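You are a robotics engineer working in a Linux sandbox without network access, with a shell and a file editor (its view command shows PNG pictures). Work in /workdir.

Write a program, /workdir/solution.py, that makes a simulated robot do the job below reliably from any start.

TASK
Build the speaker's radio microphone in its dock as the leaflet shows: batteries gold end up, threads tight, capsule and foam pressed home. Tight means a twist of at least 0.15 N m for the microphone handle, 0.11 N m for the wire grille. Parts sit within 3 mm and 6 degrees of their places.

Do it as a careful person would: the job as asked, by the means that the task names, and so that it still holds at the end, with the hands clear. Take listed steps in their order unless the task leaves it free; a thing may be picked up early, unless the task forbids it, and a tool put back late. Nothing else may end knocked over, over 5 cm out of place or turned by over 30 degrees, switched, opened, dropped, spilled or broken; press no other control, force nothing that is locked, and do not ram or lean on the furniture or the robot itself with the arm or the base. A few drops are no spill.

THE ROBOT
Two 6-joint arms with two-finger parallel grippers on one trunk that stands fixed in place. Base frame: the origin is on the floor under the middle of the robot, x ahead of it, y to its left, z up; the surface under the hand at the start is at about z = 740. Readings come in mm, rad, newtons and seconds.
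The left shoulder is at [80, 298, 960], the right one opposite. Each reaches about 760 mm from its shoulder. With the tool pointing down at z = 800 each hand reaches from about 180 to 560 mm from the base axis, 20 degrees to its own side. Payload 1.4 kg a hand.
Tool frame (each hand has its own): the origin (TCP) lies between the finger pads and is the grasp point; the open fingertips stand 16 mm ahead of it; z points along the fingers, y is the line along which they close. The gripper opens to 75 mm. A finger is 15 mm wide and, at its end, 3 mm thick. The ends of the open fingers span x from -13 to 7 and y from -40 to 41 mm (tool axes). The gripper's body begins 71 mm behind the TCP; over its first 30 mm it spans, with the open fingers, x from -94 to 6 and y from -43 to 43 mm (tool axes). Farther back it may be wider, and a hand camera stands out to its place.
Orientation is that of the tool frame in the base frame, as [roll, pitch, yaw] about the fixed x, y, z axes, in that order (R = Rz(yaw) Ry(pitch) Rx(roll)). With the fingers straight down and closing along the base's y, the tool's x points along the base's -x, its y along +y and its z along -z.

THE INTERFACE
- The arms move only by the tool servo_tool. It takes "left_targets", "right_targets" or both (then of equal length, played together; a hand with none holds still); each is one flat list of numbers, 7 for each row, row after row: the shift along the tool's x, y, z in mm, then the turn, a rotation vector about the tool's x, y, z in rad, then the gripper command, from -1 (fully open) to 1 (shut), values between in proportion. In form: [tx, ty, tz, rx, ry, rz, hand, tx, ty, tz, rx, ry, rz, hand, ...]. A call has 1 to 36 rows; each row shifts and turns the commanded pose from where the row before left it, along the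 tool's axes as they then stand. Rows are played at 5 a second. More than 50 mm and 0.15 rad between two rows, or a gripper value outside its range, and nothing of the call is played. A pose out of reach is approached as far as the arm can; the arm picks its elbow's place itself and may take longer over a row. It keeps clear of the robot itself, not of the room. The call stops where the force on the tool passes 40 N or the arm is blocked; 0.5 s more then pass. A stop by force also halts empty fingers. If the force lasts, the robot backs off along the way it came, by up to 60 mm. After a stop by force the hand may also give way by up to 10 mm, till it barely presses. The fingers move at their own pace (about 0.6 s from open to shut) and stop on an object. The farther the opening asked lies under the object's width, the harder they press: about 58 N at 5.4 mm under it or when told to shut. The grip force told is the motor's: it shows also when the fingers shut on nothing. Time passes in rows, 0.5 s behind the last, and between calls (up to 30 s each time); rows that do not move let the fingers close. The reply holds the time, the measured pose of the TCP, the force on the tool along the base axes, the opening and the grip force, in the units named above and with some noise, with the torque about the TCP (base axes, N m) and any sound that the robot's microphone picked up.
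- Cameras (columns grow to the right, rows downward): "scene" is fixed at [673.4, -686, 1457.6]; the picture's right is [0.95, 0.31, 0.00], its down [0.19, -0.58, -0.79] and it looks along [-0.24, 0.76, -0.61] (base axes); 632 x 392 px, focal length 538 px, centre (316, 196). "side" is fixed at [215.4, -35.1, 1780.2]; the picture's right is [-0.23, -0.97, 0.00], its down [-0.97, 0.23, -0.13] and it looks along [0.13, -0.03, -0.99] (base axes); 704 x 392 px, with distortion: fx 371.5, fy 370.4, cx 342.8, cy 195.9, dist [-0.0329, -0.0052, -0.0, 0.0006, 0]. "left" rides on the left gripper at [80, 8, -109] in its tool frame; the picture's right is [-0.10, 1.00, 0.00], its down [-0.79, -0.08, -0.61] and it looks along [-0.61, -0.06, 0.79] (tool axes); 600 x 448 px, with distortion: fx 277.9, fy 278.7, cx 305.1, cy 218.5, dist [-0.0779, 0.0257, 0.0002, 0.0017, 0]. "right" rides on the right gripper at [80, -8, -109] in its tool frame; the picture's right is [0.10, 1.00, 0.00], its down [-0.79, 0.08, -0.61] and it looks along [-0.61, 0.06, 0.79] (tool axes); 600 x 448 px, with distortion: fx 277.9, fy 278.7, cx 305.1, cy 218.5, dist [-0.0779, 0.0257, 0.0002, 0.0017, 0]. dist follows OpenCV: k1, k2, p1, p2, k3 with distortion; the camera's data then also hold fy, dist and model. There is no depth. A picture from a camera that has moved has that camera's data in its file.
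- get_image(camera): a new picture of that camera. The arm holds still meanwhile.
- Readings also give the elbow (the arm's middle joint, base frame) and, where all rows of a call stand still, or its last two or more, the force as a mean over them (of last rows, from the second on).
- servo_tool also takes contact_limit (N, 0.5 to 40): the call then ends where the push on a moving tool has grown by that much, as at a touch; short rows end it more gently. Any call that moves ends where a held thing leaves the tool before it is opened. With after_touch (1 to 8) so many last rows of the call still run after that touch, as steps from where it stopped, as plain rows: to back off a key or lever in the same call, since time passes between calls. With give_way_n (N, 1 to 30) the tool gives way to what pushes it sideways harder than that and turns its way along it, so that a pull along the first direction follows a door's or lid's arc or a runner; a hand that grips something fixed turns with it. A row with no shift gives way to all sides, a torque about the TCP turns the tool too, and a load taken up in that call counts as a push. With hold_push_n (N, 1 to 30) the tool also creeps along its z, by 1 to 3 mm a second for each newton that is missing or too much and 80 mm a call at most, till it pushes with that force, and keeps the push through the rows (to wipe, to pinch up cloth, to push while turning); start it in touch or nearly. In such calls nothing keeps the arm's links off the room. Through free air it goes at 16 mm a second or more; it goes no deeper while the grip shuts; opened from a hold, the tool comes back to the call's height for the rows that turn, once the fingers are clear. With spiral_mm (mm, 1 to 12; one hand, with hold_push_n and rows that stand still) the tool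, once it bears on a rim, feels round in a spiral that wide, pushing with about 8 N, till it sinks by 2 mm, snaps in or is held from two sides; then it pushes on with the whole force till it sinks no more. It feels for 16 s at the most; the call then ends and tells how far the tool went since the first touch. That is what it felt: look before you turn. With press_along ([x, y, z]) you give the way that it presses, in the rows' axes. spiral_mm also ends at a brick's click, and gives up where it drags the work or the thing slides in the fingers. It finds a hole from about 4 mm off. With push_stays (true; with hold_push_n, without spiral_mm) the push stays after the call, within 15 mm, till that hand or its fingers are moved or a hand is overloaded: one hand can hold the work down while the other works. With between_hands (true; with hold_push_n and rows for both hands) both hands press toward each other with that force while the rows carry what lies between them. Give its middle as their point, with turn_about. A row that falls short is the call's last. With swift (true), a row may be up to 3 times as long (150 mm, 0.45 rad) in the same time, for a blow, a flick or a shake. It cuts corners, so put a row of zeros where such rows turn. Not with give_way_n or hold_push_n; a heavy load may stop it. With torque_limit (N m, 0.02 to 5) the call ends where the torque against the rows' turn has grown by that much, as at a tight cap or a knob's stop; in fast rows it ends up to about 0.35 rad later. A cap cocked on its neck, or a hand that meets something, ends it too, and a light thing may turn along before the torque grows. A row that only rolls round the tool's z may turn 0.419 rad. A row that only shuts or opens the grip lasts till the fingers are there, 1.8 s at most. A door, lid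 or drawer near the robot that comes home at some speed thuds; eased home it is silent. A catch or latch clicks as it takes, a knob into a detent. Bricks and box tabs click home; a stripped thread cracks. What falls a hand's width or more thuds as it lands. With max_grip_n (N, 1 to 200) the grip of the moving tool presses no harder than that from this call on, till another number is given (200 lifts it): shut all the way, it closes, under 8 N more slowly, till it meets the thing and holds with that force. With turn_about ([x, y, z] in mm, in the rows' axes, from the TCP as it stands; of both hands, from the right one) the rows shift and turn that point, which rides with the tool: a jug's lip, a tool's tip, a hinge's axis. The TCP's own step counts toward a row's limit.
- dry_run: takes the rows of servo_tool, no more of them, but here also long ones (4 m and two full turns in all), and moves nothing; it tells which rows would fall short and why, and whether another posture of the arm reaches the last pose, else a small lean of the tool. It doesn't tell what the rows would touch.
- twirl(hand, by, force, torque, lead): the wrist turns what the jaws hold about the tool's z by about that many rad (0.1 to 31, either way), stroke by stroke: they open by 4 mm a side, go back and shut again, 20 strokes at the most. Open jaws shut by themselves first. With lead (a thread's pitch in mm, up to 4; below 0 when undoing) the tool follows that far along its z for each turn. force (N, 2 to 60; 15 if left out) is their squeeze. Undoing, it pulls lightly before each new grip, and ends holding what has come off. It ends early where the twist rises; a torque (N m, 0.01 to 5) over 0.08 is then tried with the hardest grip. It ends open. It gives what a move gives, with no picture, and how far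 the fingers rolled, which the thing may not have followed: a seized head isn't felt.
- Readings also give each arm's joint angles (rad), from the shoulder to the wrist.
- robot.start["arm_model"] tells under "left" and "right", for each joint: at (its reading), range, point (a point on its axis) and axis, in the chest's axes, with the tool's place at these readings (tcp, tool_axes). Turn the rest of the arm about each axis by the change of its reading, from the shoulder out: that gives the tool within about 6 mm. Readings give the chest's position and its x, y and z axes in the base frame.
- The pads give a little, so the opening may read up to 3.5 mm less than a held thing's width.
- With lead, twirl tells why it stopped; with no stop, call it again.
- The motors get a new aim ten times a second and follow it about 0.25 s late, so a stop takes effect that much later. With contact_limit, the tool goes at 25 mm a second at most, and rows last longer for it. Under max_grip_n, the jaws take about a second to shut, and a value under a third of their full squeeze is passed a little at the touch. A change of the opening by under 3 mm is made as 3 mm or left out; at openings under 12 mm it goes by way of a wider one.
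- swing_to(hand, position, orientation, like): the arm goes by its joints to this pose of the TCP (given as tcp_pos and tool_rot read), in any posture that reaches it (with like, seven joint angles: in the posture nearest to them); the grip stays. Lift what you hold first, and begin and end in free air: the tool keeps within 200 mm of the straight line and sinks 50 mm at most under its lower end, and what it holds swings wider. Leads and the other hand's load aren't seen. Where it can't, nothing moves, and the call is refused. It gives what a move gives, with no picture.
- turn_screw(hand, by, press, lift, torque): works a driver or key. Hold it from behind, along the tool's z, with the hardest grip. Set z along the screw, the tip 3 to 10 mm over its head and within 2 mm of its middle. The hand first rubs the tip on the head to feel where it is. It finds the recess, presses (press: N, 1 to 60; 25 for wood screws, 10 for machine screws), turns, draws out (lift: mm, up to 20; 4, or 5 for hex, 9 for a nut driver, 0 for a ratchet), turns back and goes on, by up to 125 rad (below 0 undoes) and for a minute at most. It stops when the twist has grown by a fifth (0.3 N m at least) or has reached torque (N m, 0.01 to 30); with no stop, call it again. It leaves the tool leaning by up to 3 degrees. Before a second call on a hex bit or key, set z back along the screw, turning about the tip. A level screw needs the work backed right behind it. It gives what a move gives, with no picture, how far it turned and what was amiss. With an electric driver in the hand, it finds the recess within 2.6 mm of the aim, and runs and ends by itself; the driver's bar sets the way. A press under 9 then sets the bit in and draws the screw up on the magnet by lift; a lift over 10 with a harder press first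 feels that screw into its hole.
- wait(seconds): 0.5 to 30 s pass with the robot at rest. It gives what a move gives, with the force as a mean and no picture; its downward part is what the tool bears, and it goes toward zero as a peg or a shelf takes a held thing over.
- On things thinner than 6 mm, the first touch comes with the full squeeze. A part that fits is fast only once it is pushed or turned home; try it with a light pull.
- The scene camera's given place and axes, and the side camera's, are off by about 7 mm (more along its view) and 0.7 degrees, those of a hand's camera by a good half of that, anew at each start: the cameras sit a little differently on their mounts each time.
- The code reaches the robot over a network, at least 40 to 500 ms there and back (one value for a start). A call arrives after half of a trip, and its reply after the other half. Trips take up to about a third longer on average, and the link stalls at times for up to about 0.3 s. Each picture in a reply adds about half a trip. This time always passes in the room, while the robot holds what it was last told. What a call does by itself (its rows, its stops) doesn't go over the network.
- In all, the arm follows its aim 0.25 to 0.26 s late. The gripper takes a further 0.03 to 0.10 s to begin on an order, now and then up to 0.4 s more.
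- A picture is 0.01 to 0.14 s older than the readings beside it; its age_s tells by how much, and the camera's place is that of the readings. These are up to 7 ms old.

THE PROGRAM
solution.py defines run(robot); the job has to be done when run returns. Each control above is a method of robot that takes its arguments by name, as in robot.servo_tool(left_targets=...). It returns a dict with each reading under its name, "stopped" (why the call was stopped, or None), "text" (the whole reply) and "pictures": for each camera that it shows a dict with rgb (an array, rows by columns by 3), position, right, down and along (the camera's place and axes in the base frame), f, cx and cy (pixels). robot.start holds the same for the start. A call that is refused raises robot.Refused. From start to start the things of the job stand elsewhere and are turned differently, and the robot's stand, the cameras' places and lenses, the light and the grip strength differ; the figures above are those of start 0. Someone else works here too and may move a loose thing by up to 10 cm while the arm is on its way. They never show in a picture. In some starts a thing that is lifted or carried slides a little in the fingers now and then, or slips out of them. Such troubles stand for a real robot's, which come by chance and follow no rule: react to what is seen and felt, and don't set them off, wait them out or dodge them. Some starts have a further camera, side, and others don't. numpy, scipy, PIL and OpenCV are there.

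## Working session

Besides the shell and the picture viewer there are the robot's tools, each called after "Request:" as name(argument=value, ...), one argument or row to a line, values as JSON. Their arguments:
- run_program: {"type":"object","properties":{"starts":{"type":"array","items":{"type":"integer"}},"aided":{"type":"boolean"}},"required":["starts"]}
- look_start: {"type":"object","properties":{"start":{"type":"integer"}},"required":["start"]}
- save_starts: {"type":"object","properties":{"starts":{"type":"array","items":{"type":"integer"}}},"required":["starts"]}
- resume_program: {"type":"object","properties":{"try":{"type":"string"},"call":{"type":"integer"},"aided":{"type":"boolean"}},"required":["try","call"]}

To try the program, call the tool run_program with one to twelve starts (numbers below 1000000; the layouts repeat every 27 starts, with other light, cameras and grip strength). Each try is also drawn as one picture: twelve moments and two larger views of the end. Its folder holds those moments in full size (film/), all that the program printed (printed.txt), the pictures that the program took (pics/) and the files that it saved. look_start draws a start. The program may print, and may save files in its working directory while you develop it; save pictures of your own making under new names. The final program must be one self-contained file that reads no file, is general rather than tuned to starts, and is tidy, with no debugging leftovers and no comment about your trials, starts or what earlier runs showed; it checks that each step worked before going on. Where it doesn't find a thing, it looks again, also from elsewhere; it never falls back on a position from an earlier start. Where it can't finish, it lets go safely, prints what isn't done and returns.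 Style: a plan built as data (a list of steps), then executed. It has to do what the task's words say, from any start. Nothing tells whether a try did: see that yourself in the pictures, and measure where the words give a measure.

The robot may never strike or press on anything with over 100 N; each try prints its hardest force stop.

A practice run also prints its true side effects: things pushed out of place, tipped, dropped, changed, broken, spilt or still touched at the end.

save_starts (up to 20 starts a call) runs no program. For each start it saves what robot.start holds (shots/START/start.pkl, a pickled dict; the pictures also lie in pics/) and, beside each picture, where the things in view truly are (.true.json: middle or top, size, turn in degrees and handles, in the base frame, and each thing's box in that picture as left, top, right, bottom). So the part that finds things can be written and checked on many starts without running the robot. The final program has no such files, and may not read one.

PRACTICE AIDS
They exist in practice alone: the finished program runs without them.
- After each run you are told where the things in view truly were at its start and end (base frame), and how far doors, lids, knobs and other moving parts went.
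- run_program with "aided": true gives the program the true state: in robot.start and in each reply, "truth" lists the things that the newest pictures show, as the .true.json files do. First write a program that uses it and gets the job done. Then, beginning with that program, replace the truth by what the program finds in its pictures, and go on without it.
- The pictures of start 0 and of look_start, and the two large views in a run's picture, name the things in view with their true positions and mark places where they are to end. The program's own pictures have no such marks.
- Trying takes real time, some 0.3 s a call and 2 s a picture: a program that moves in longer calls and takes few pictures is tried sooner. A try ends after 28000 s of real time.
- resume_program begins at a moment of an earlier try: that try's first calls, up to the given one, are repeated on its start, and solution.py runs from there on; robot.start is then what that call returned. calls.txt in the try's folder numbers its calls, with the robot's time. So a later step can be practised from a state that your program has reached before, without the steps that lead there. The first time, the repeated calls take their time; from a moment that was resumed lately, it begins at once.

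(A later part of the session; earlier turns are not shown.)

View /workdir/runs/056_start1012/film.png

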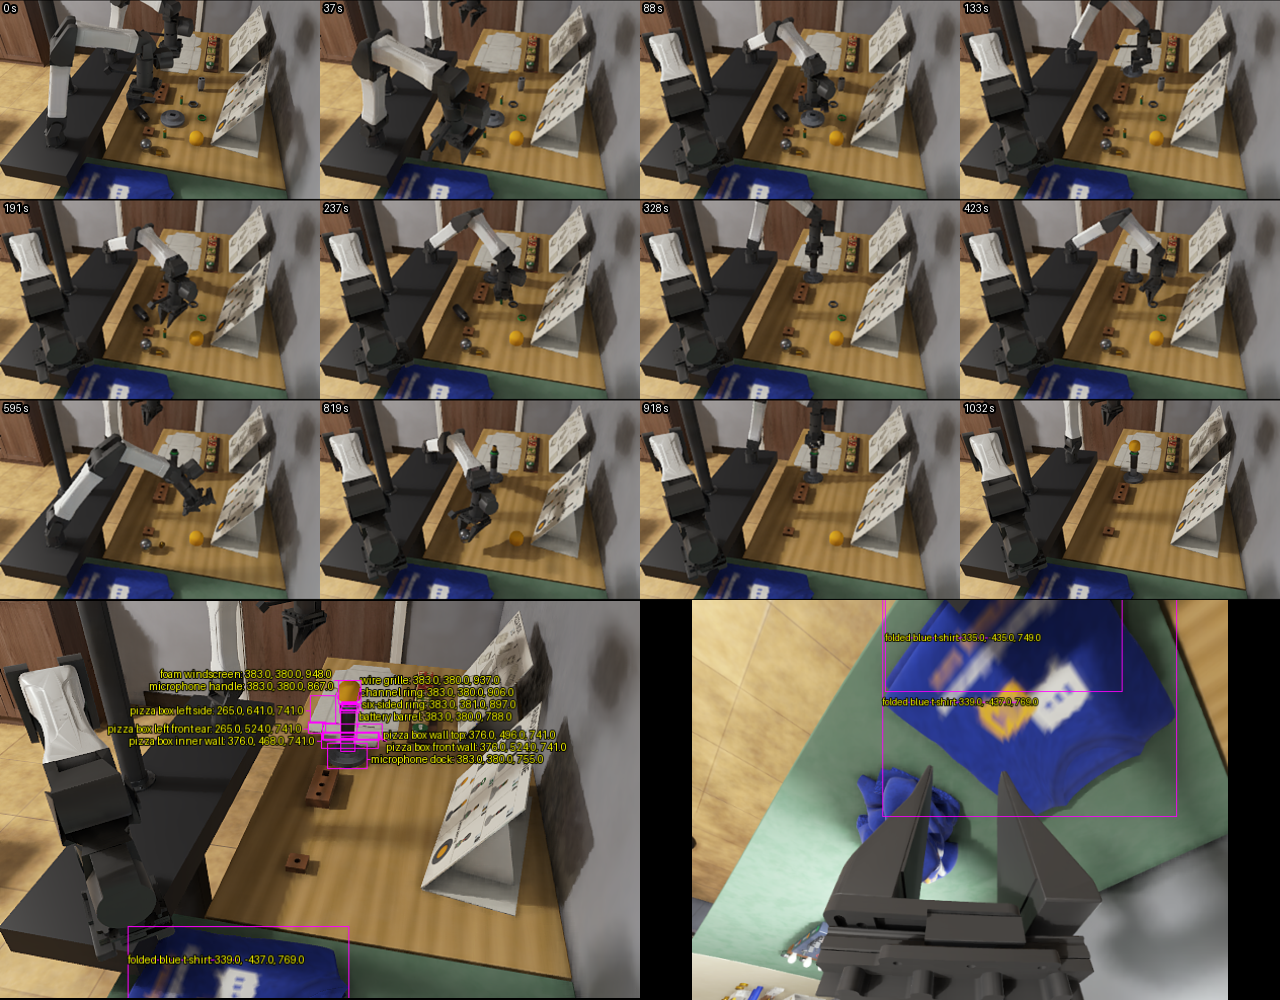

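```bash
cd /workdir; ls runs/056_start1012 runs/056_start1012/film; cat src/i_planning.py
```

```text
runs/056_start1012:
calls.txt
film
film.png
pics
printed.txt
solution.py

runs/056_start1012/film:
00_0s.png
01_37s.png
02_88s.png
03_133s.png
04_191s.png
05_237s.png
06_328s.png
07_423s.png
08_595s.png
09_819s.png
10_918s.png
11_1032s.png
# ---------------------------------------------------------------- choosing grasps

PITCHES = np.radians([0, 7, -7, *range(15, 136, 15), *range(-15, -136, -15)])
PAD_SPOTS = [(0, 0), (0, 6), (0, 11), (2, 13), (-2, 13)]
HOP, SHOVE = 7., 35.
# A part may be laid down at these slopes, at these costs. The grille tends to roll away, unless its BALL lies in the
# CRADLE that the bore of the capsule holder makes.
LYING = {90: 1, 79: 14, 119: 12}
BALL, CRADLE = 28.6 * Z, 38.3 * Z
TIP, TIP_CORNERS = frame([-.5, 0, -15.2]), [[-6, 0, 15.2], [6.6, 0, 15.2]]
Hold = namedtuple('Hold', 'pose cost slant')
Grip = namedtuple('Grip', 'width give force holds leeway inside', defaults=[2.2, False])
Goal = namedtuple('Goal', 'pose rise')
Grasps = namedtuple('Grasps', 'poses cost slant grip opening')
Choice = namedtuple('Choice', 'cost arm grasp grip opening direct')


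def across(*heights):
    return [Hold(frame(h * Z) @ turn(Y, pitch) @ DOWN @ frame([-x, 0, -ahead]), ahead / 12 + .1 * i, abs(pitch))
            for i, h in enumerate(heights) for pitch in PITCHES for x, ahead in PAD_SPOTS]


def endwise(length):
    return [Hold(frame(length / 2 * Z) @ turn(X, side * np.pi / 2) @ frame([-x, 0, -ahead]), 4 + ahead / 12, np.pi)
            for side in (-1, 1) for x, ahead in PAD_SPOTS]


def by_wall(radius):
    """One fingertip in the bore, only half way down, so that the ring can start onto the neck."""
    tips = [(frame([0, side * radius, 4.6 + 3 * abs(pitch)]) @ turn(Y, pitch) @ DOWN, pitch)
            for side in (-1, 1) for pitch in np.radians([0, -7, 7, -15])]
    return [Hold(tip @ frame([1, 0, -15.2]), 0, abs(pitch)) for tip, pitch in tips]


# A part is joined in its first grip, slanted by SLANTS at most if that can be helped; a second grip only shifts it.
GRIPS = {
    'dock': [Grip(62, 5, 58, across(24))],
    'barrel': [Grip(36, 5, 45, across(56, 42))],
    'battery': [Grip(13.4, 4, 25, across(42, 28)), Grip(50, 5, 15, endwise(50))],
    'handle': [Grip(38, 5, 58, across(66, 45))],
    'six-sided ring': [Grip(8, 6, 10, by_wall(18), leeway=1.2, inside=True), Grip(44, 16, 4, across(5))],
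    'channel ring': [Grip(39.7, 5, 15, across(5))],
    'capsule': [Grip(22.4, 4, 45, across(20)), Grip(32, 5, 20, endwise(32))],
    'grille': [Grip(47.4, 6, 40, across(27))],
    'foam': [Grip(58.5, 20, 3, across(20))],
}
SLANTS = {'dock': .9, 'barrel': .7, 'battery': .7, 'handle': 1.6, 'six-sided ring': .3, 'channel ring': .6,
          'capsule': 1.6, 'grille': .6, 'foam': .8}


def grasps(name, grip, spare):
    """Tool poses on a part, by spin and kind, with the cost of each and each kind's slant to the part's axis."""
    shape, opening = SHAPES[name], min(grip.width + spare, FULL_OPENING)
    G, cost, slant = (np.array(column, float) for column in zip(*grip.holds))
    cost, balls = np.tile(cost, (len(SPINS), 1)), hand_balls(opening)
    if shape.folds == 6:
        # The pads go on the flats, whereas gaps are measured to the corners.
        cost[np.arange(len(SPINS)) % 4 != 2], balls = np.inf, hand_balls(opening + 7)
    clear = grip.inside | ((shape.gap(apply(G, balls[:, :3])) - balls[:, 3]).min(1) > 1)
    return Grasps(SPINS[:, None] @ G[clear], cost[:, clear], slant[clear], grip, opening)


def headroom(shape, W, T):
    """How far the hand must rise from T for its fingertips to clear a shape at W."""
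    top = apply(W, shape.skin)[..., 2].max(-1)
    return np.maximum(top - apply(T, TIP_CORNERS)[..., 2].min(-1) + 14, 40)


def sunk(T, opening):
    """How far the hand would reach into the table at each tool pose."""
    balls = hand_balls(opening)
    lowest = (T[..., 2, :3] @ balls[:, :3].T - balls[:, 3] * np.where(balls[:, 3] > 4, 1.5, 1)).min(-1)
    return TABLE + .4 - lowest - T[..., 2, 3]


class Planner(Finder):
    """Finds the hand and grasp that bring a part to its goal, by way of the table where no single grasp serves."""

    def strain(self, arm, T, rise, opening, weight=0):
        """A cost for working at each tool pose and `rise` above it; endless where that cannot be done."""
        fine = (sunk(T, opening) <= 0) & (T[..., 2, 2] < .05)
        T, rise = T[fine], np.broadcast_to(rise, fine.shape)[fine]
        cost = np.full(fine.shape, np.inf)
        if len(T):
            lifted = arm.ik(raised(T, rise))
            room = np.minimum(arm.room(arm.ik(T)), arm.room(lifted))
            tight = 8 * np.maximum(.15 - room, 0) + 300 * np.maximum(.045 - room, 0)
            askew = 2 * (1 + T[:, 2, 2]) + 30 * np.maximum(np.abs(T[:, 2, 1]) - .12, 0)
            sagging = 200 * np.maximum(arm.sag(lifted, weight) - MOST_SAG, 0) if weight > 5 else 0
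            far = np.maximum(norm((T - arm.base.pose)[:, :2, 3]) - 640, 0) / 8
            blind = 6 * (apply(T, MOUNTS[arm.name][:3, 3])[:, 0] < SHELF.points[:, 0].max() - 5)
            cost[fine] = np.where(room > .006, tight + askew + sagging + far + blind, np.inf)
        return cost

    def crowding(self, arm, T, rise, opening, own=(), close=()):
        """A cost for the nearness of things on the way down to each tool pose; fingers may come near `close` ones."""
        gap = np.full(len(T), np.inf)
        for share in (0, .5, 1):
            q = np.nan_to_num(arm.ik(raised(T, share * np.asarray(rise))))
            gap = np.minimum(gap, self.clearance(arm, q, opening, [*own, *close], alone=True))
        balls = hand_balls(opening)
        for thing in close:
            if thing not in own:
                gaps = thing.shape.gap(apply(inv(thing.world()) @ raised(T, 3), balls[:, :3])) - balls[:, 3]
                gap = np.minimum(gap, (gaps + np.where(balls[:, 3] < 4, 3, -3)).min(1).clip(max=5) * 3 - 6)
        return np.where(gap > 0, np.maximum(14 - gap, 0) / 5 + 3 * np.maximum(4 - gap, 0), np.inf)

    def workable(self, arm, T, rise, opening, own=(), close=(), weight=0):
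        cost = self.strain(arm, T, rise, opening, weight)
        fine = np.isfinite(cost)
        if fine.any():
            cost[fine] += self.crowding(arm, T[fine], np.broadcast_to(rise, fine.shape)[fine], opening, own, close)
        return cost

    def free_spots(self, thing, margin):
        """Places on the table among the things, with the gap that a thing's middle would have there."""
        xs = np.arange(self.low[0] + margin / 6, min(self.high[0] - margin, self.low[0] + DEPTH), 12)
        ys = np.arange(self.low[1] + margin, self.high[1] - margin, 12)
        P = np.stack(np.meshgrid(xs, ys, [TABLE + 5]), -1).reshape(-1, 3)
        others = [t for t in self.known() if t is not thing and not t.parent]
        gaps = [norm((P - t.middle())[:, :2]) - t.shape.radius - 45 * (t.name == 'dock')
                if t.pose[2, 2] > .9 and t.name in PARTS else t.shape.gap(apply(inv(t.pose), P)) for t in others]
        return P, np.min([np.full(len(P), 500), *gaps], 0)

    def way_stations(self, thing):
        """Poses in which a part may be set down to be taken anew, upright or lying, each with a cost."""
        P, gap = self.free_spots(thing, max(thing.shape.radius, 25))
        spare = gap - max(thing.shape.size, 30)
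        near, far = np.sort([norm((P - arm.base.pose[:3, 3])[:, :2]) for arm in self.arms], 0)
        cost = np.maximum(45 - spare, 0) / 12 + np.maximum(far - 430, 0) / 120 + np.abs(near - 380) / 150
        cost += sum(3 * (norm((P - place)[:, :2]) < 50) for place in thing.stops)
        cost[gap < thing.shape.radius + 14] = np.inf
        if thing.held:
            cost += np.maximum(norm((P - thing.parent.base.pose[:3, 3])[:, :2]) - 450, 0) / 8
        stations, upright = [], thing.world()[2, 2] > .9
        for rank in range(8):
            i = cost.argmin()
            if np.isfinite(cost[i]):
                extra = max(45 - spare[i], 0) / 12
                stations.append((resting(thing.shape, P[i]), extra))
                stations += [(resting(thing.shape, P[i], spin @ turn(Y, np.radians(slope))), extra + risk + 9 * upright)
                             for spin in SPINS[::3] for slope, risk in LYING.items()
                             if slope in SLOPES[thing.name] and rank < 3 and spare[i] > 8]
                cost[norm(P - P[i]) < 70] = np.inf
        holder = self.things[-1]
        if thing.name == 'grille' and not upright and holder.known:
            extra = 1 + sum(3 * (norm((holder.middle() - place)[:2]) < 30) for place in thing.stops)
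            stations += [(holder.pose @ frame(CRADLE) @ spin @ turn(Y, slope) @ frame(-BALL), extra)
                         for spin in SPINS for slope in np.radians([83, 95, 110, 125])]
        return stations

    def strains(self, thing, pose, grasp):
        """By arm, spin and kind of grasp, the cost of holding the part at that pose."""
        T = pose @ grasp.poses
        rise = headroom(thing.shape, pose, T)
        return np.array([self.strain(arm, T, rise, grasp.opening, thing.shape.weight) for arm in self.arms])

    def lodging(self, thing, pose, grasp):
        """Likewise for a way station, where it may be turned about its axis at will; the easiest turns are tried."""
        costs = []
        for arm, cost in zip(self.arms, self.strains(thing, pose, grasp)):
            easiest = np.argsort(cost, 0)[:6:2], np.arange(cost.shape[1])
            cost, fine = cost[easiest], np.isfinite(cost[easiest])
            if fine.any():
                T = pose @ grasp.poses[easiest][fine]
                cost[fine] += self.crowding(arm, T, headroom(thing.shape, pose, T), grasp.opening, [thing])
            costs.append(cost.min(0, keepdims=True))
        return np.array(costs)

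    def finishes(self, thing, goal, grasp):
        """Likewise for its goal, where it may be turned about its axis as its seat allows."""
        slant, T = SLANTS[thing.name], goal.pose @ grasp.poses
        rise, fit = np.maximum(headroom(thing.shape, goal.pose, T), goal.rise), grasp.slant < 1.9
        cost = np.full((2, *rise.shape), np.inf)
        for a, arm in enumerate(self.arms):
            cost[a][:, fit] = self.workable(arm, T[:, fit], rise[:, fit], grasp.grip.width + 8, [thing], self.stack(),
                                            thing.shape.weight)
        cost += np.where(grasp.slant > slant, 11 + 3 * (grasp.slant - slant), 4 * (grasp.slant / slant) ** 2)
        return np.minimum(cost, np.roll(cost, 12, 1)) if thing.name == 'barrel' else cost.min(1, keepdims=True)

    def detours(self, thing, goal):
        """The way stations, each with the cost of going on from there to the goal."""
        stations, grasp = self.way_stations(thing), grasps(thing.name, GRIPS[thing.name][0], 16)
        onward = end = self.finishes(thing, goal, grasp).min(1, keepdims=True)
        there = [self.lodging(thing, pose, grasp) + extra for pose, extra in stations]
        for _ in range(2):
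            rest = [(cost + grasp.cost.min(0) + onward).min() + HOP for cost in there]
            onward = np.min([end] + [cost + r for cost, r in zip(there, rest)], 0)
        return [(pose, extra + r) for (pose, extra), r in zip(stations, rest) if np.isfinite(r)]

    def cheapest(self, thing, grasp, onward, best, direct):
        """Improves on a choice if one of these grasps, with that cost of going on, can."""
        W, near = thing.world(), self.stack() if thing.parent else ()
        for arm, total in zip(self.arms, self.strains(thing, W, grasp) + grasp.cost + onward):
            order = np.argsort(total, None)
            for first in range(0, len(order), 100):
                i = np.unravel_index(order[first:first + 100], total.shape)
                if total[i][0] < best.cost:
                    T = W @ grasp.poses[i]
                    cost = total[i] + self.crowding(arm, T, headroom(thing.shape, W, T), grasp.opening, [thing], near)
                    for failed in thing.failed_grasps:
                        cost += 5 * ((np.abs(T - failed) * [40, 40, 40, 1]).max((1, 2)) < 25)
                    if cost.min() < best.cost:
                        best = Choice(cost.min(), arm, grasp.poses[i][cost.argmin()], grasp.grip, grasp.opening, direct)
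        return best

    def choose(self, thing, goal=None):
        """The best way to take a part for that goal or, with none, to set it aside; and where it may be set down."""
        kinds = [(grasps(thing.name, grip, spare), penalty)
                 for grip in GRIPS[thing.name] for spare, penalty in ((20, 0), (9, 4))]
        best, stations = Choice(np.inf, None, None, None, None, False), []
        for grasp, penalty in kinds[:2] if goal else ():
            if best.cost > penalty + 2:
                best = self.cheapest(thing, grasp, self.finishes(thing, goal, grasp) + penalty, best, True)
        if best.cost > HOP + 2:
            stations = self.detours(thing, goal) if goal else self.way_stations(thing)
            for grasp, penalty in kinds if stations else ():
                if best.cost > HOP + penalty + 2:
                    onward = [self.lodging(thing, pose, grasp) + rest for pose, rest in stations]
                    best = self.cheapest(thing, grasp, np.min(onward, 0) + penalty, best, False)
        return best, stations

    def hindrance(self, thing, goal, cost):
        """A loose part without which this one could be taken at a much lower cost."""
        loose = [t for t in self.known() if t.name in PARTS[1:] and t is not thing and not t.parent]
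        for other in sorted(loose, key=lambda t: norm(t.middle() - thing.middle()))[:3]:
            pose, other.pose = other.pose, None
            freed = self.choose(thing, goal)[0].cost
            other.pose = pose
            if freed + HOP + 3 < cost and self.choose(other)[0].cost < 10:
                return other
        return None

    def leeway(self, thing, shift=np.zeros(3)):
        """The gap that a part would have to the other things if it were shifted."""
        P = apply(thing.world(), thing.shape.skin) + shift
        return min(t.shape.gap(apply(inv(t.world()), P)).min() for t in self.known() if t is not thing)

    def best_shove(self, thing):
        """The arm, its first pose and the stroke with which shut fingertips push a part into the open."""
        middle, top = thing.middle(), apply(thing.world(), thing.shape.skin)[:, 2].max()
        turns, best, best_cost = FROM_ABOVE @ TIP, None, 40
        for way in SPINS[:, :3, 0]:
            end = (middle + SHOVE * way)[:2]
            in_field = (end > self.low).all() and (end < self.high).all()
            if in_field and self.leeway(thing, 10 * way) > self.leeway(thing) - 2:
                gain = min(self.leeway(thing, SHOVE * way), 25) - 8 * abs(way @ thing.world()[:3, 2])
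                for extra, level in ((0, max(top - 7, middle[2])), (3, middle[2] - 2)):
                    line = np.r_[middle[:2], level] - np.outer(np.arange(80), way)
                    T = frame(line[(thing.shape.gap(apply(inv(thing.world()), line)) > 10).argmax()]) @ turns
                    for arm in self.arms:
                        cost = self.workable(arm, T, 45, 0) + extra - gain
                        if cost.min() < best_cost:
                            cost += self.workable(arm, frame((SHOVE + 5) * way) @ T, 45, 0, [thing])
                            if cost.min() < best_cost:
                                best, best_cost = (arm, T[cost.argmin()], (SHOVE + 5) * way), cost.min()
        return best

    def shadow(self, thing, P):
        """What it would cost to fetch a part with the microphone standing at each of those places."""
        grip = next(grip for grip in GRIPS[thing.name] if not grip.inside)
        grasp, costs = grasps(thing.name, grip, 12), [np.full(len(P), 40)]
        T = thing.world() @ grasp.poses
        for arm in self.arms:
            hop = np.clip((norm((P - arm.base.pose[:3, 3])[:, :2]) - 420) / 100, 0, 1)
            cost = self.strain(arm, T, 40, grasp.opening) + grasp.cost
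            fine = np.flatnonzero(np.isfinite(cost))
            fine = fine[::len(fine) // 150 + 1]
            if len(fine):
                poses, askew = T.reshape(-1, 4, 4)[fine], grasp.slant[fine % T.shape[1]] > SLANTS[thing.name]
                cost = cost.ravel()[fine] + self.crowding(arm, poses, 40, grasp.opening, [thing, self.dock])
                centres, r = arm.balls(arm.ik(poses), grasp.opening)
                centres, r = centres[:, r > 6], r[r > 6]
                for C, c, regrasp in zip(centres, cost, askew):
                    width = np.where(C[:, 2] - r < TABLE + 25, 56, 28) + r - 300 * (C[:, 2] > TABLE + 270)
                    gap = (norm(P[:, None, :2] - C[:, :2]) - width).min(1)
                    hindered = np.where(gap > 4, np.maximum(30 - gap, 0) / 10, 30)
                    costs.append(c + hindered + HOP * np.maximum(hop, regrasp))
        return np.min(costs, 0)

    def site(self, dock):
        """Where the dock should stand: in good reach from above, and out of the way to the other parts."""
        P, gap = self.free_spots(dock, 56)
        P, gap = np.vstack([P[gap > 64], dock.middle()]), np.r_[gap[gap > 64], 100]
        reach = np.min([norm((P - arm.base.pose[:3, 3])[:, :2]) for arm in self.arms], 0)
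        cost = np.maximum(reach - 330, 0) ** 2 / 400 + np.maximum(270 - reach, 0) / 5
        cost += np.maximum(90 - gap, 0) / 10 + np.maximum(290 - P[:, 0], 0) / 8
        cost[:-1] += HOP
        for thing in self.known():
            if thing.name in PARTS[1:]:
                cost += self.shadow(thing, P)
        return frame([*P[cost.argmin(), :2], TABLE])
```

```bash
cd /workdir; cat src/j_handling.py; cat src/k_mating.py
```

```text
# ---------------------------------------------------------------- picking and placing

class Handler(Planner):
    def refit(self, view, thing):
        """Seeks a held part that has slid or swung in the fingers."""
        pose, tries, down = thing.pose, [], -thing.parent.world()[2, :3] * [1, 0, 1]
        for slide in (0, 16, 32):
            for swing in np.radians(np.arange(-60, 61, 12)):
                thing.pose = turn(Y, swing) @ frame(slide * down) @ pose
                fit = view.fit(thing, 6 * thing.play())
                oddity = .15 * abs(swing) + slide / 400
                tries.append((fit.score * fit.share ** .2 - oddity if fit else 0, thing.pose))
        score, moved = max(tries, key=lambda t: t[0])
        thing.pose = pose
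        if score > max(view.seen[thing].score + .1, .45):
            thing.pose, thing.sighted = moved, False
            thing.loosen(6 * thing.play())
            view.track(thing)

    def find_socket(self, view):
        """The dock's turn shows by its socket alone, so that is sought all round."""
        (_, M, blockers), doubt = view.setting(self.dock), np.diag([.5, .5, .3, 0, 0, .08]) ** 2
        angles = np.radians(range(-84, 90, 12))
        fits = [(view.fit_shape(SOCKET, M @ turn(Z, a), blockers, doubt, False), a) for a in angles]
        score, angle = max([(0, 0)] + [(fit.score, a + fit.step[5]) for fit, a in fits if fit and fit.count > 20])
        if score > .5 and abs(angle) > .04:
            self.dock.pose = self.dock.pose @ turn(Z, angle)
            self.dock.loosen(self.dock.spread([0, 0, 0, 0, 0, .03]))

    def belies(self, view, thing):
        """Tells whether a picture speaks against a thing's place. The dock is also borne out by what stands on it."""
        witnesses = self.stack() if thing is self.dock else [thing]
        return view.shows(thing, .3) and all(view.seen[t].score < .35 for t in witnesses if view.shows(t, .3))

    def confirm(self, arm, *things):
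        """Takes a picture, and makes sure that those things and the load, unless squashed, are where they should be."""
        for _ in range(2):
            if arm.load and not arm.holds():
                raise Setback(f'the {arm.load.name} has slipped out')
            view, load = self.look(arm), arm.load if arm.load and arm.grip.give < 10 else None
            if view.shows(load, .15) and view.seen[load].score < .45 and not load.shape.ball:
                self.refit(view, load)
            astray = [t for t in (load, *things) if self.belies(view, t)]
            if not astray:
                if self.stack() == [self.dock] and view.shows(self.dock, .3):
                    self.find_socket(view)
                return view
            self.call('wait', seconds=1)
        raise Setback(f'the {astray[0].name} is not where it should be')

    def locate(self, arm, thing):
        """Looks at a part till it stands still, and takes it to lie in a rival attitude if it shows better so."""
        for _ in range(4):
            before = thing.middle()
            view = self.confirm(arm, thing)
            if norm(thing.middle() - before) < 4:
                break
        for attitude in rivals(thing, frame(R=thing.pose[:3, :3])) if view.shows(thing) and not thing.parent else ():
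            belief, score = self.belief.snapshot(), view.seen[thing].score
            perch = apply(thing.pose, thing.shape.points)[:, 2].min() - TABLE
            thing.lay(raised(resting(thing.shape, thing.middle(), attitude), perch), 6, .15)
            view.track(thing)
            if not view.shows(thing) or view.seen[thing].score < score + .12:
                self.belief.restore(belief)

    def come_down(self, arm, goal):
        """Lowers the open hand, the last stretch slowly."""
        self.slide(arm, raised(goal, 9), .45)
        self.slide(arm, goal, .15)
        self.settle(arm, goal, 3, 3)
        self.settle(arm, goal, 5, 2)
        if norm((arm.world() - goal)[:3, 3]) > 6:
            raise Setback(f'something is in the way of the {arm.name} hand')

    def pick(self, thing, choice):
        """Takes a part up; tells whether it still lay as the grasp was chosen for."""
        arm, planned = choice.arm, thing.world() @ choice.grasp
        self.park(self.other(arm))
        arm.opening = choice.opening
        rise = headroom(thing.shape, thing.world(), planned)
        self.travel(arm, arm.reach(raised(planned, rise)))
        self.locate(arm, thing)
        if norm(unstep(inv(planned) @ thing.world() @ choice.grasp) * [1, 1, 1, 40, 40, 40]) > 12:
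            return False
        self.settle(arm, raised(thing.world() @ choice.grasp, rise), 4, 2)
        self.come_down(arm, thing.world() @ choice.grasp)
        self.confirm(arm, thing)
        goal = thing.world() @ choice.grasp
        self.settle(arm, goal, choice.grip.leeway, 4)
        self.clasp(arm, choice.grip)
        if not arm.holds():
            raise Setback(f'the {thing.name} was missed')
        held = inv(arm.world()) @ thing.world()
        axis, middle = held[:3, 2], apply(held, thing.shape.middle)
        squared = unit(axis * ([0, 1, 0] if abs(axis[1]) > .7 else [1, 0, 1]))
        aside = apply(inv(choice.grasp), thing.shape.middle)[1]
        swings = np.multiply([.01 + abs(aside) / 400, .025, .03], not thing.shape.ball)
        thing.put(arm, frame((aside - middle[1]) * Y) @ turn(np.cross(axis, squared), 1., middle) @ held,
                  [1, .3 + abs(aside) / 25, .8, *swings], frame(middle))
        arm.load, thing.seat = thing, None
        self.slide(arm, raised(goal, rise), .5)
        self.settle(arm, raised(goal, rise), 6, 2)
        self.confirm(arm)
        return True

    def carry(self, arm, poses, rise, cost=0):
        """Brings the held part over the best of those poses, leant a little if need be, and tells which that is."""
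        thing = arm.load
        for lean in LEANS[[0, *range(30, 38)]]:
            T = frame(poses[:, :3, 3]) @ lean @ frame(R=poses[:, :3, :3]) @ inv(thing.pose)
            drop = np.clip(sunk(T, arm.width + 8) + .01, 0, 6)
            rises = np.maximum(headroom(thing.shape, poses, T), rise) - drop
            total = self.workable(arm, raised(T, drop), rises, arm.width + 8, [thing], self.stack(), thing.shape.weight)
            total += cost + drop + .3 * np.abs(np.nan_to_num(arm.ik(T)[:, 5]))
            if np.isfinite(total.min()):
                self.travel(arm, arm.reach(raised(T[total.argmin()], rise)))
                return total.argmin()
        raise Setback(f'the {thing.name} cannot be put there as it is held')

    def line_up(self, arm, goal):
        """Holds the hand at a goal that each new picture may correct."""
        for _ in range(3):
            self.slide(arm, goal(), .3)
            self.settle(arm, goal(), 1.1, 3)
            self.confirm(arm, self.dock)
            if arm.miss(goal()) < 1.8:
                break

    def let_go(self, arm, thing, spare=16):
        """Opens, and lifts the hand clear of the part."""
        self.open(arm, arm.grip.width + spare if arm.grip else arm.opening)
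        arm.load = None
        self.slide(arm, raised(arm.world(), headroom(thing.shape, thing.world(), arm.world())), .45)

    def set_down(self, arm, stations, blind=False):
        """Puts the held part on the table at the best of those poses, each given with a cost."""
        thing = arm.load
        poses = np.concatenate([pose @ SPINS for pose, _ in stations])
        pose = poses[self.carry(arm, poses, 40, np.repeat([cost for _, cost in stations], len(SPINS)))]
        if not blind:
            self.confirm(arm)
        self.slide(arm, raised(pose, 8) @ inv(thing.pose), .45)
        if thing.shape.ball and not blind:
            self.line_up(arm, lambda: raised(pose, 4) @ inv(thing.pose))
        goal = pose @ inv(thing.pose)
        self.settle(arm, raised(goal, 6), 3, 1)
        self.slide(arm, raised(goal, -2.5), .12, free=False, push=thing.shape.ball * 1.5)
        self.follow(arm, [arm.q], free=False, push=arm.burden() + .5)
        thing.lay(pose, 3, .06)
        thing.stops.append(thing.middle())
        self.let_go(arm, thing)
        self.confirm(arm, thing)

    def shove(self, thing):
        """Pushes a part that lies hemmed in out into the open, or tips one that stands on its head, if it can."""
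        low = not thing.parent and thing.middle()[2] < TABLE + 55
        if low and (self.leeway(thing) < 12 or thing.pose[2, 2] < -.9) and (shove := self.best_shove(thing)):
            arm, first, stroke = shove
            self.park(self.other(arm))
            arm.opening = 0
            self.travel(arm, arm.reach(raised(first, 45)))
            self.confirm(arm, thing)
            self.come_down(arm, first)
            self.slide(arm, frame(stroke) @ first, .12, free=False)
            thing.pose = None
            raise Setback(f'the {thing.name} had to be pushed clear')

    def fetch(self, thing, goal):
        """Gets a part into a hand that can take it to its goal."""
        for _ in range(8):
            part, (choice, stations) = thing, self.choose(thing, goal)
            if choice.cost > 2.5 * HOP and (other := self.hindrance(thing, goal, choice.cost)):
                part, (choice, stations) = other, self.choose(other)
            if choice.cost > 3.5 * HOP:
                self.shove(thing)
            if not choice.arm:
                raise Setback(f'no hand can take the {thing.name}')
            part.failed_grasps.append(part.world() @ choice.grasp)
            taken = self.pick(part, choice)
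            part.failed_grasps.pop()
            if taken and choice.direct:
                return choice.arm
            if taken:
                self.set_down(choice.arm, stations)
        raise Setback(f'the {thing.name} does not come into a fit grasp')

    def free_hand(self, arm, blind):
        """Sets down what the hand still holds, in a steady pose if it can, opens it and lifts it clear."""
        thing = arm.load
        if thing and (not arm.holds() or 'left the tool' in str(self.reply.get('stopped'))):
            thing.pose = thing.parent = arm.load = None
        if arm.grip and not arm.load:
            self.open(arm, arm.width + 14)
        self.back_off(arm)
        if arm.load:
            stations, hanging = self.way_stations(thing), SPINS[::6] @ DOWN @ frame(R=thing.pose[:3, :3])
            anyhow = [(resting(thing.shape, pose[:3, 3], attitude), cost + 40)
                      for pose, cost in stations if pose[2, 2] > .9 for attitude in hanging]
            self.set_down(arm, stations + anyhow, blind)
# ---------------------------------------------------------------- joining parts

# Heights over a part's seat: where it meets the rim, where the hand leaves it, and where it then lies.
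# A `captive` part cannot fall off once it is at the rim, and `overhang` is how far something stands up into it there.
# A `keyed` part goes in at two turns only.
Mate = namedtuple('Mate', 'mouth release rest captive overhang push keyed', defaults=[False, 0, 1.5, False])
MATES = {
    'barrel': Mate(20.3, 0, 0, keyed=True),
    'battery': Mate(38, 24, 0),
    'handle': Mate(11, 3.5, 3.5, True, 12, 2),
    'six-sided ring': Mate(26.6, 22.4, 0, True),
    'channel ring': Mate(18.3, 0, 0, True),
    'capsule': Mate(8.6, .6, .6),
    'grille': Mate(8.7, 4, 4, True, 23),
    'foam': Mate(24, 1, 1, True, 14),
}
TAMPING = Mate(29, 5, 0, True, push=2)
ROUND = turn(Z, np.arange(16) * np.pi / 4)[:, :3, 0]
WIGGLE = np.outer(.08 * np.sin(np.arange(16) * np.pi / 8), Z)


class Builder(Handler):
    def jostle(self):
        """After a touch the dock may have shifted, and the barrel has come back upright in it."""
        for thing in self.stack():
            if thing.name == 'dock':
                thing.loosen(thing.spread([.7, .7, 0, 0, 0, .01]))
            elif thing.name == 'barrel':
                thing.put(thing.parent, thing.seat, [.3, .3, .2, .004, .004, .025])

    def insert(self, arm, mate, seat, held):
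        """Lowers a part with a light push, and rocks it round wherever it catches.

        `seat` tells the part's goal in the room and `held` its pose in the hand, as the newest pictures have them.
        A captive part that seems to stay high is left to the next step, for its thread may have caught already.
        """
        def tool(level, lean=np.zeros(3)):
            return raised(seat() @ frame(R=rot(lean)), level) @ inv(held())

        def height():
            return (arm.world() @ held() - seat())[2, 3]

        def sink(level):
            path = [arm.reach(tool(h)) for h in (level + 2, level, level)]
            self.follow(arm, path, .2, free=False, push=np.outer([0, 0, -push], Z))

        def rock(angle):
            leans = [*angle * ROUND + mate.keyed * WIGGLE, np.zeros(3)]
            self.follow(arm, [arm.reach(tool(height() - 1, lean)) for lean in leans], .5, free=False, push=push)

        if mate.overhang:
            self.line_up(arm, lambda: tool(mate.mouth + mate.overhang + 6))
        for attempt in range(4):
            self.line_up(arm, lambda: tool(mate.mouth + 5))
            level, stalls, push = mate.mouth - 1, 0, mate.push + .6 * attempt
            sink(level)
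            while stalls < 2 and height() > mate.release + 1.5:
                before = height()
                if before > level - 2:
                    rock(.09 if before > mate.mouth - 6 else .025)
                level = max(height() - 7, mate.release)
                if height() > mate.release + 1.5:
                    sink(level)
                stalls = 0 if height() < before - 2 else stalls + 1
            if height() < min(mate.release + 3.5, mate.mouth - 2.2) or 'snap' in self.heard:
                return
            self.jostle()
        if not mate.captive or height() > mate.mouth + 5:
            raise Setback('the part does not go in')

    def place(self, thing, host, seat):
        """Takes a part to its seat on the host and leaves it there."""
        mate = MATES[thing.name]
        rise = mate.mouth + mate.overhang + 18 - mate.release
        arm = self.fetch(thing, Goal(raised(host.world() @ seat, mate.release), rise))
        if arm.grip.inside and apply(inv(thing.pose), TIP_CORNERS)[:, 2].min() < 2.5:
            raise Setback('a fingertip reaches too far into the ring')
        seats = seat @ (SPINS[::12] if mate.keyed else SPINS)
        seat = seats[self.carry(arm, raised(host.world() @ seats, mate.release), rise)]
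        self.confirm(arm, self.dock)
        self.heard = ''
        self.insert(arm, mate, lambda: host.world() @ seat, lambda: thing.pose)
        self.follow(arm, [arm.q], free=False, push=arm.burden() + .5)
        thing.seat, thing.turned, thing.snapped = seat, 0., 'snap' in self.heard
        thing.put(host, raised(seat, mate.rest), [.3, .3, .6, .008, .008, .1])
        self.jostle()
        self.let_go(arm, thing, 8 if thing.name == 'battery' else 14)

    def check(self, thing):
        self.confirm(self.active, thing)

    def hover(self, thing, level, opening, rise, shunned=()):
        """Brings a hand over a part on the stack, its fingers parted along none of the `shunned` lines.

        Tells which hand, and its pose on the part with the fingertips at that level.
        """
        T = frame(apply(thing.world(), level * Z)) @ SPINS[:, None] @ turn(Y, PITCHES[:4]) @ DOWN @ TIP
        T = T.reshape(-1, 4, 4)
        cost = 25 * (1 + T[:, 2, 2]) + sum(8 * (T[:, :3, 1] @ line) ** 4 for line in shunned)
        costs = [cost + self.workable(arm, T, rise, opening, self.stack())
                 + .3 * norm(np.nan_to_num(arm.ik(T)) - arm.q) for arm in self.arms]
        a, i = np.unravel_index(np.argmin(costs), np.shape(costs))
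        if not np.isfinite(costs[a][i]):
            raise Setback(f'no hand can press on the {thing.name}')
        arm, touch = self.arms[a], inv(thing.world()) @ T[i]
        self.park(self.other(arm))
        arm.opening = opening
        self.travel(arm, arm.reach(raised(T[i], rise)))
        return arm, touch

    def tamp(self, thing, opening):
        """Sees that a ring has slid down the neck; if it hangs, fingertips stroke it down, on other sides each time."""
        lines = []
        for attempt in range(4):
            if attempt:
                arm, touch = self.hover(thing, thing.shape.height, opening, 48, lines)
                lines.append(arm.world()[:3, 1])
                self.insert(arm, TAMPING, thing.world, lambda: inv(touch))
                self.jostle()
                self.slide(arm, raised(thing.world() @ touch, 48), .45)
            view = self.look(self.active)
            if view.shows(thing, .2) and view.seen[thing].score > .5:
                return
        raise Setback(f'the {thing.name} does not come to its seat')

    def best_stroke(self, thing, opening):
        """The arm and the longest run of tool poses, clockwise, in which a hand can turn a part on the stack."""
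        level, count, best = GRIPS[thing.name][0].holds[0].pose[2, 3], 60, (0, None, None)
        upright = frame(thing.world()[:3, 3])
        for arm in self.arms:
            for pitch in PITCHES[:4].tolist() + [-PITCHES[3], .5, -.5]:
                T = upright @ turn(Z, -np.arange(count) * 2 * np.pi / count) @ frame(level * Z) @ turn(Y, pitch) @ DOWN
                fine = np.isfinite(self.workable(arm, T, 6, opening, self.stack()))
                for first in np.flatnonzero(fine & ~np.roll(fine, 1)):
                    length = np.roll(fine, -first).argmin()
                    worth = length / (1 + 5 * abs(pitch))
                    if worth > best[0] and length > 5:
                        best = worth, arm, np.roll(T, -first, 0)[:length]
        if best[1] is None:
            raise Setback(f'no hand can turn the {thing.name}')
        return best[1:]

    def screw(self, thing, torque):
        """Runs a part down its thread stroke by stroke, and tightens it till the wrist feels the torque."""
        grip = GRIPS[thing.name][0]._replace(force=58)
        opening = grip.width + 14
        arm, stroke = self.best_stroke(thing, opening)
        rises = headroom(thing.shape, thing.world(), stroke)
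        entry = (self.strain(arm, stroke, rises, opening).clip(max=50) + np.arange(len(stroke)) / 100).argmin()
        self.park(self.other(arm))
        arm.opening = opening
        self.travel(arm, arm.reach(raised(stroke[entry], rises[entry])))
        stroke = inv(frame(thing.world()[:3, 3])) @ stroke
        self.confirm(arm, thing)
        stroke = frame(thing.world()[:3, 3]) @ stroke
        self.come_down(arm, stroke[entry])
        path = np.array([arm.reach(T) for T in stroke])
        for _ in range(60):
            at = norm(path - arm.q).argmin()
            if at:
                self.follow(arm, path[at - 1::-1])
            self.clasp(arm, grip)
            if not arm.holds():
                raise Setback(f'the {thing.name} is not where it should be turned')
            tight = self.stroke(arm, thing, path, torque)
            self.open(arm, opening)
            if tight or thing.turned > 30:
                break
        thing.put(thing.parent, thing.seat, [.3, .3, .5, .006, .006, .1])
        self.jostle()
        self.let_go(arm, thing, 14)
        if not tight:
            thing.seat = None
            raise Setback(f'the thread of the {thing.name} does not take')
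        self.confirm(arm, thing)

    def stroke(self, arm, thing, path, torque):
        """One turn of the wrist; the push keeps the dock from turning along. Tells whether the thread is tight."""
        at, slack = 0., 9
        while at < len(path) - 1.6:
            before = at
            if slack > 6:
                self.follow(arm, path[int(at) + 1:], free=False, push=4, torque_limit=.1)
                at, slack = float(norm(path - arm.q).argmin()), 0
            else:
                at += .55
                self.follow(arm, [path[int(at)] + at % 1 * (path[int(at) + 1] - path[int(at)])], free=False, push=13)
                slack = 0 if arm.twist > .12 else slack + 1
                if arm.twist > torque:
                    self.follow(arm, [arm.q], free=False)
                    return True
            thing.turned += (at - before) * np.pi / 30
        self.follow(arm, [arm.q], free=False)
        return False

    def press(self, thing, opening):
        """Presses a part home with the fingertips, harder and harder till it snaps."""
        arm, touch = self.hover(thing, thing.shape.height - opening / 10, opening, 25)
        self.confirm(arm, thing)
        touch = thing.world() @ touch
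        self.slide(arm, raised(touch, 6), .3)
        self.settle(arm, raised(touch, 6), 1.5)
        self.heard = ''
        self.slide(arm, raised(touch, -4), .1, free=False)
        q, level, push = arm.q, arm.world()[2, 3], 0.
        proud = level - touch[2, 3]
        while arm.force[2] < (14 if thing.snapped else 34) and push < 52 and arm.world()[2, 3] > level - 16:
            push += 4 if arm.force[2] < 26 else 2
            self.follow(arm, [q], .3, free=False, push=push)
            thing.snapped |= 'snap' in self.heard
        pressed = thing.snapped or (arm.force[2] >= 34 and proud < 3)
        self.follow(arm, [q], .5, free=False)
        thing.put(thing.parent, thing.seat, [.3, .3, .5, .006, .006, .1])
        self.jostle()
        self.slide(arm, raised(touch, 30), .45)
        if not pressed:
            raise Setback(f'the {thing.name} did not take the push')
        self.confirm(arm, thing)
```

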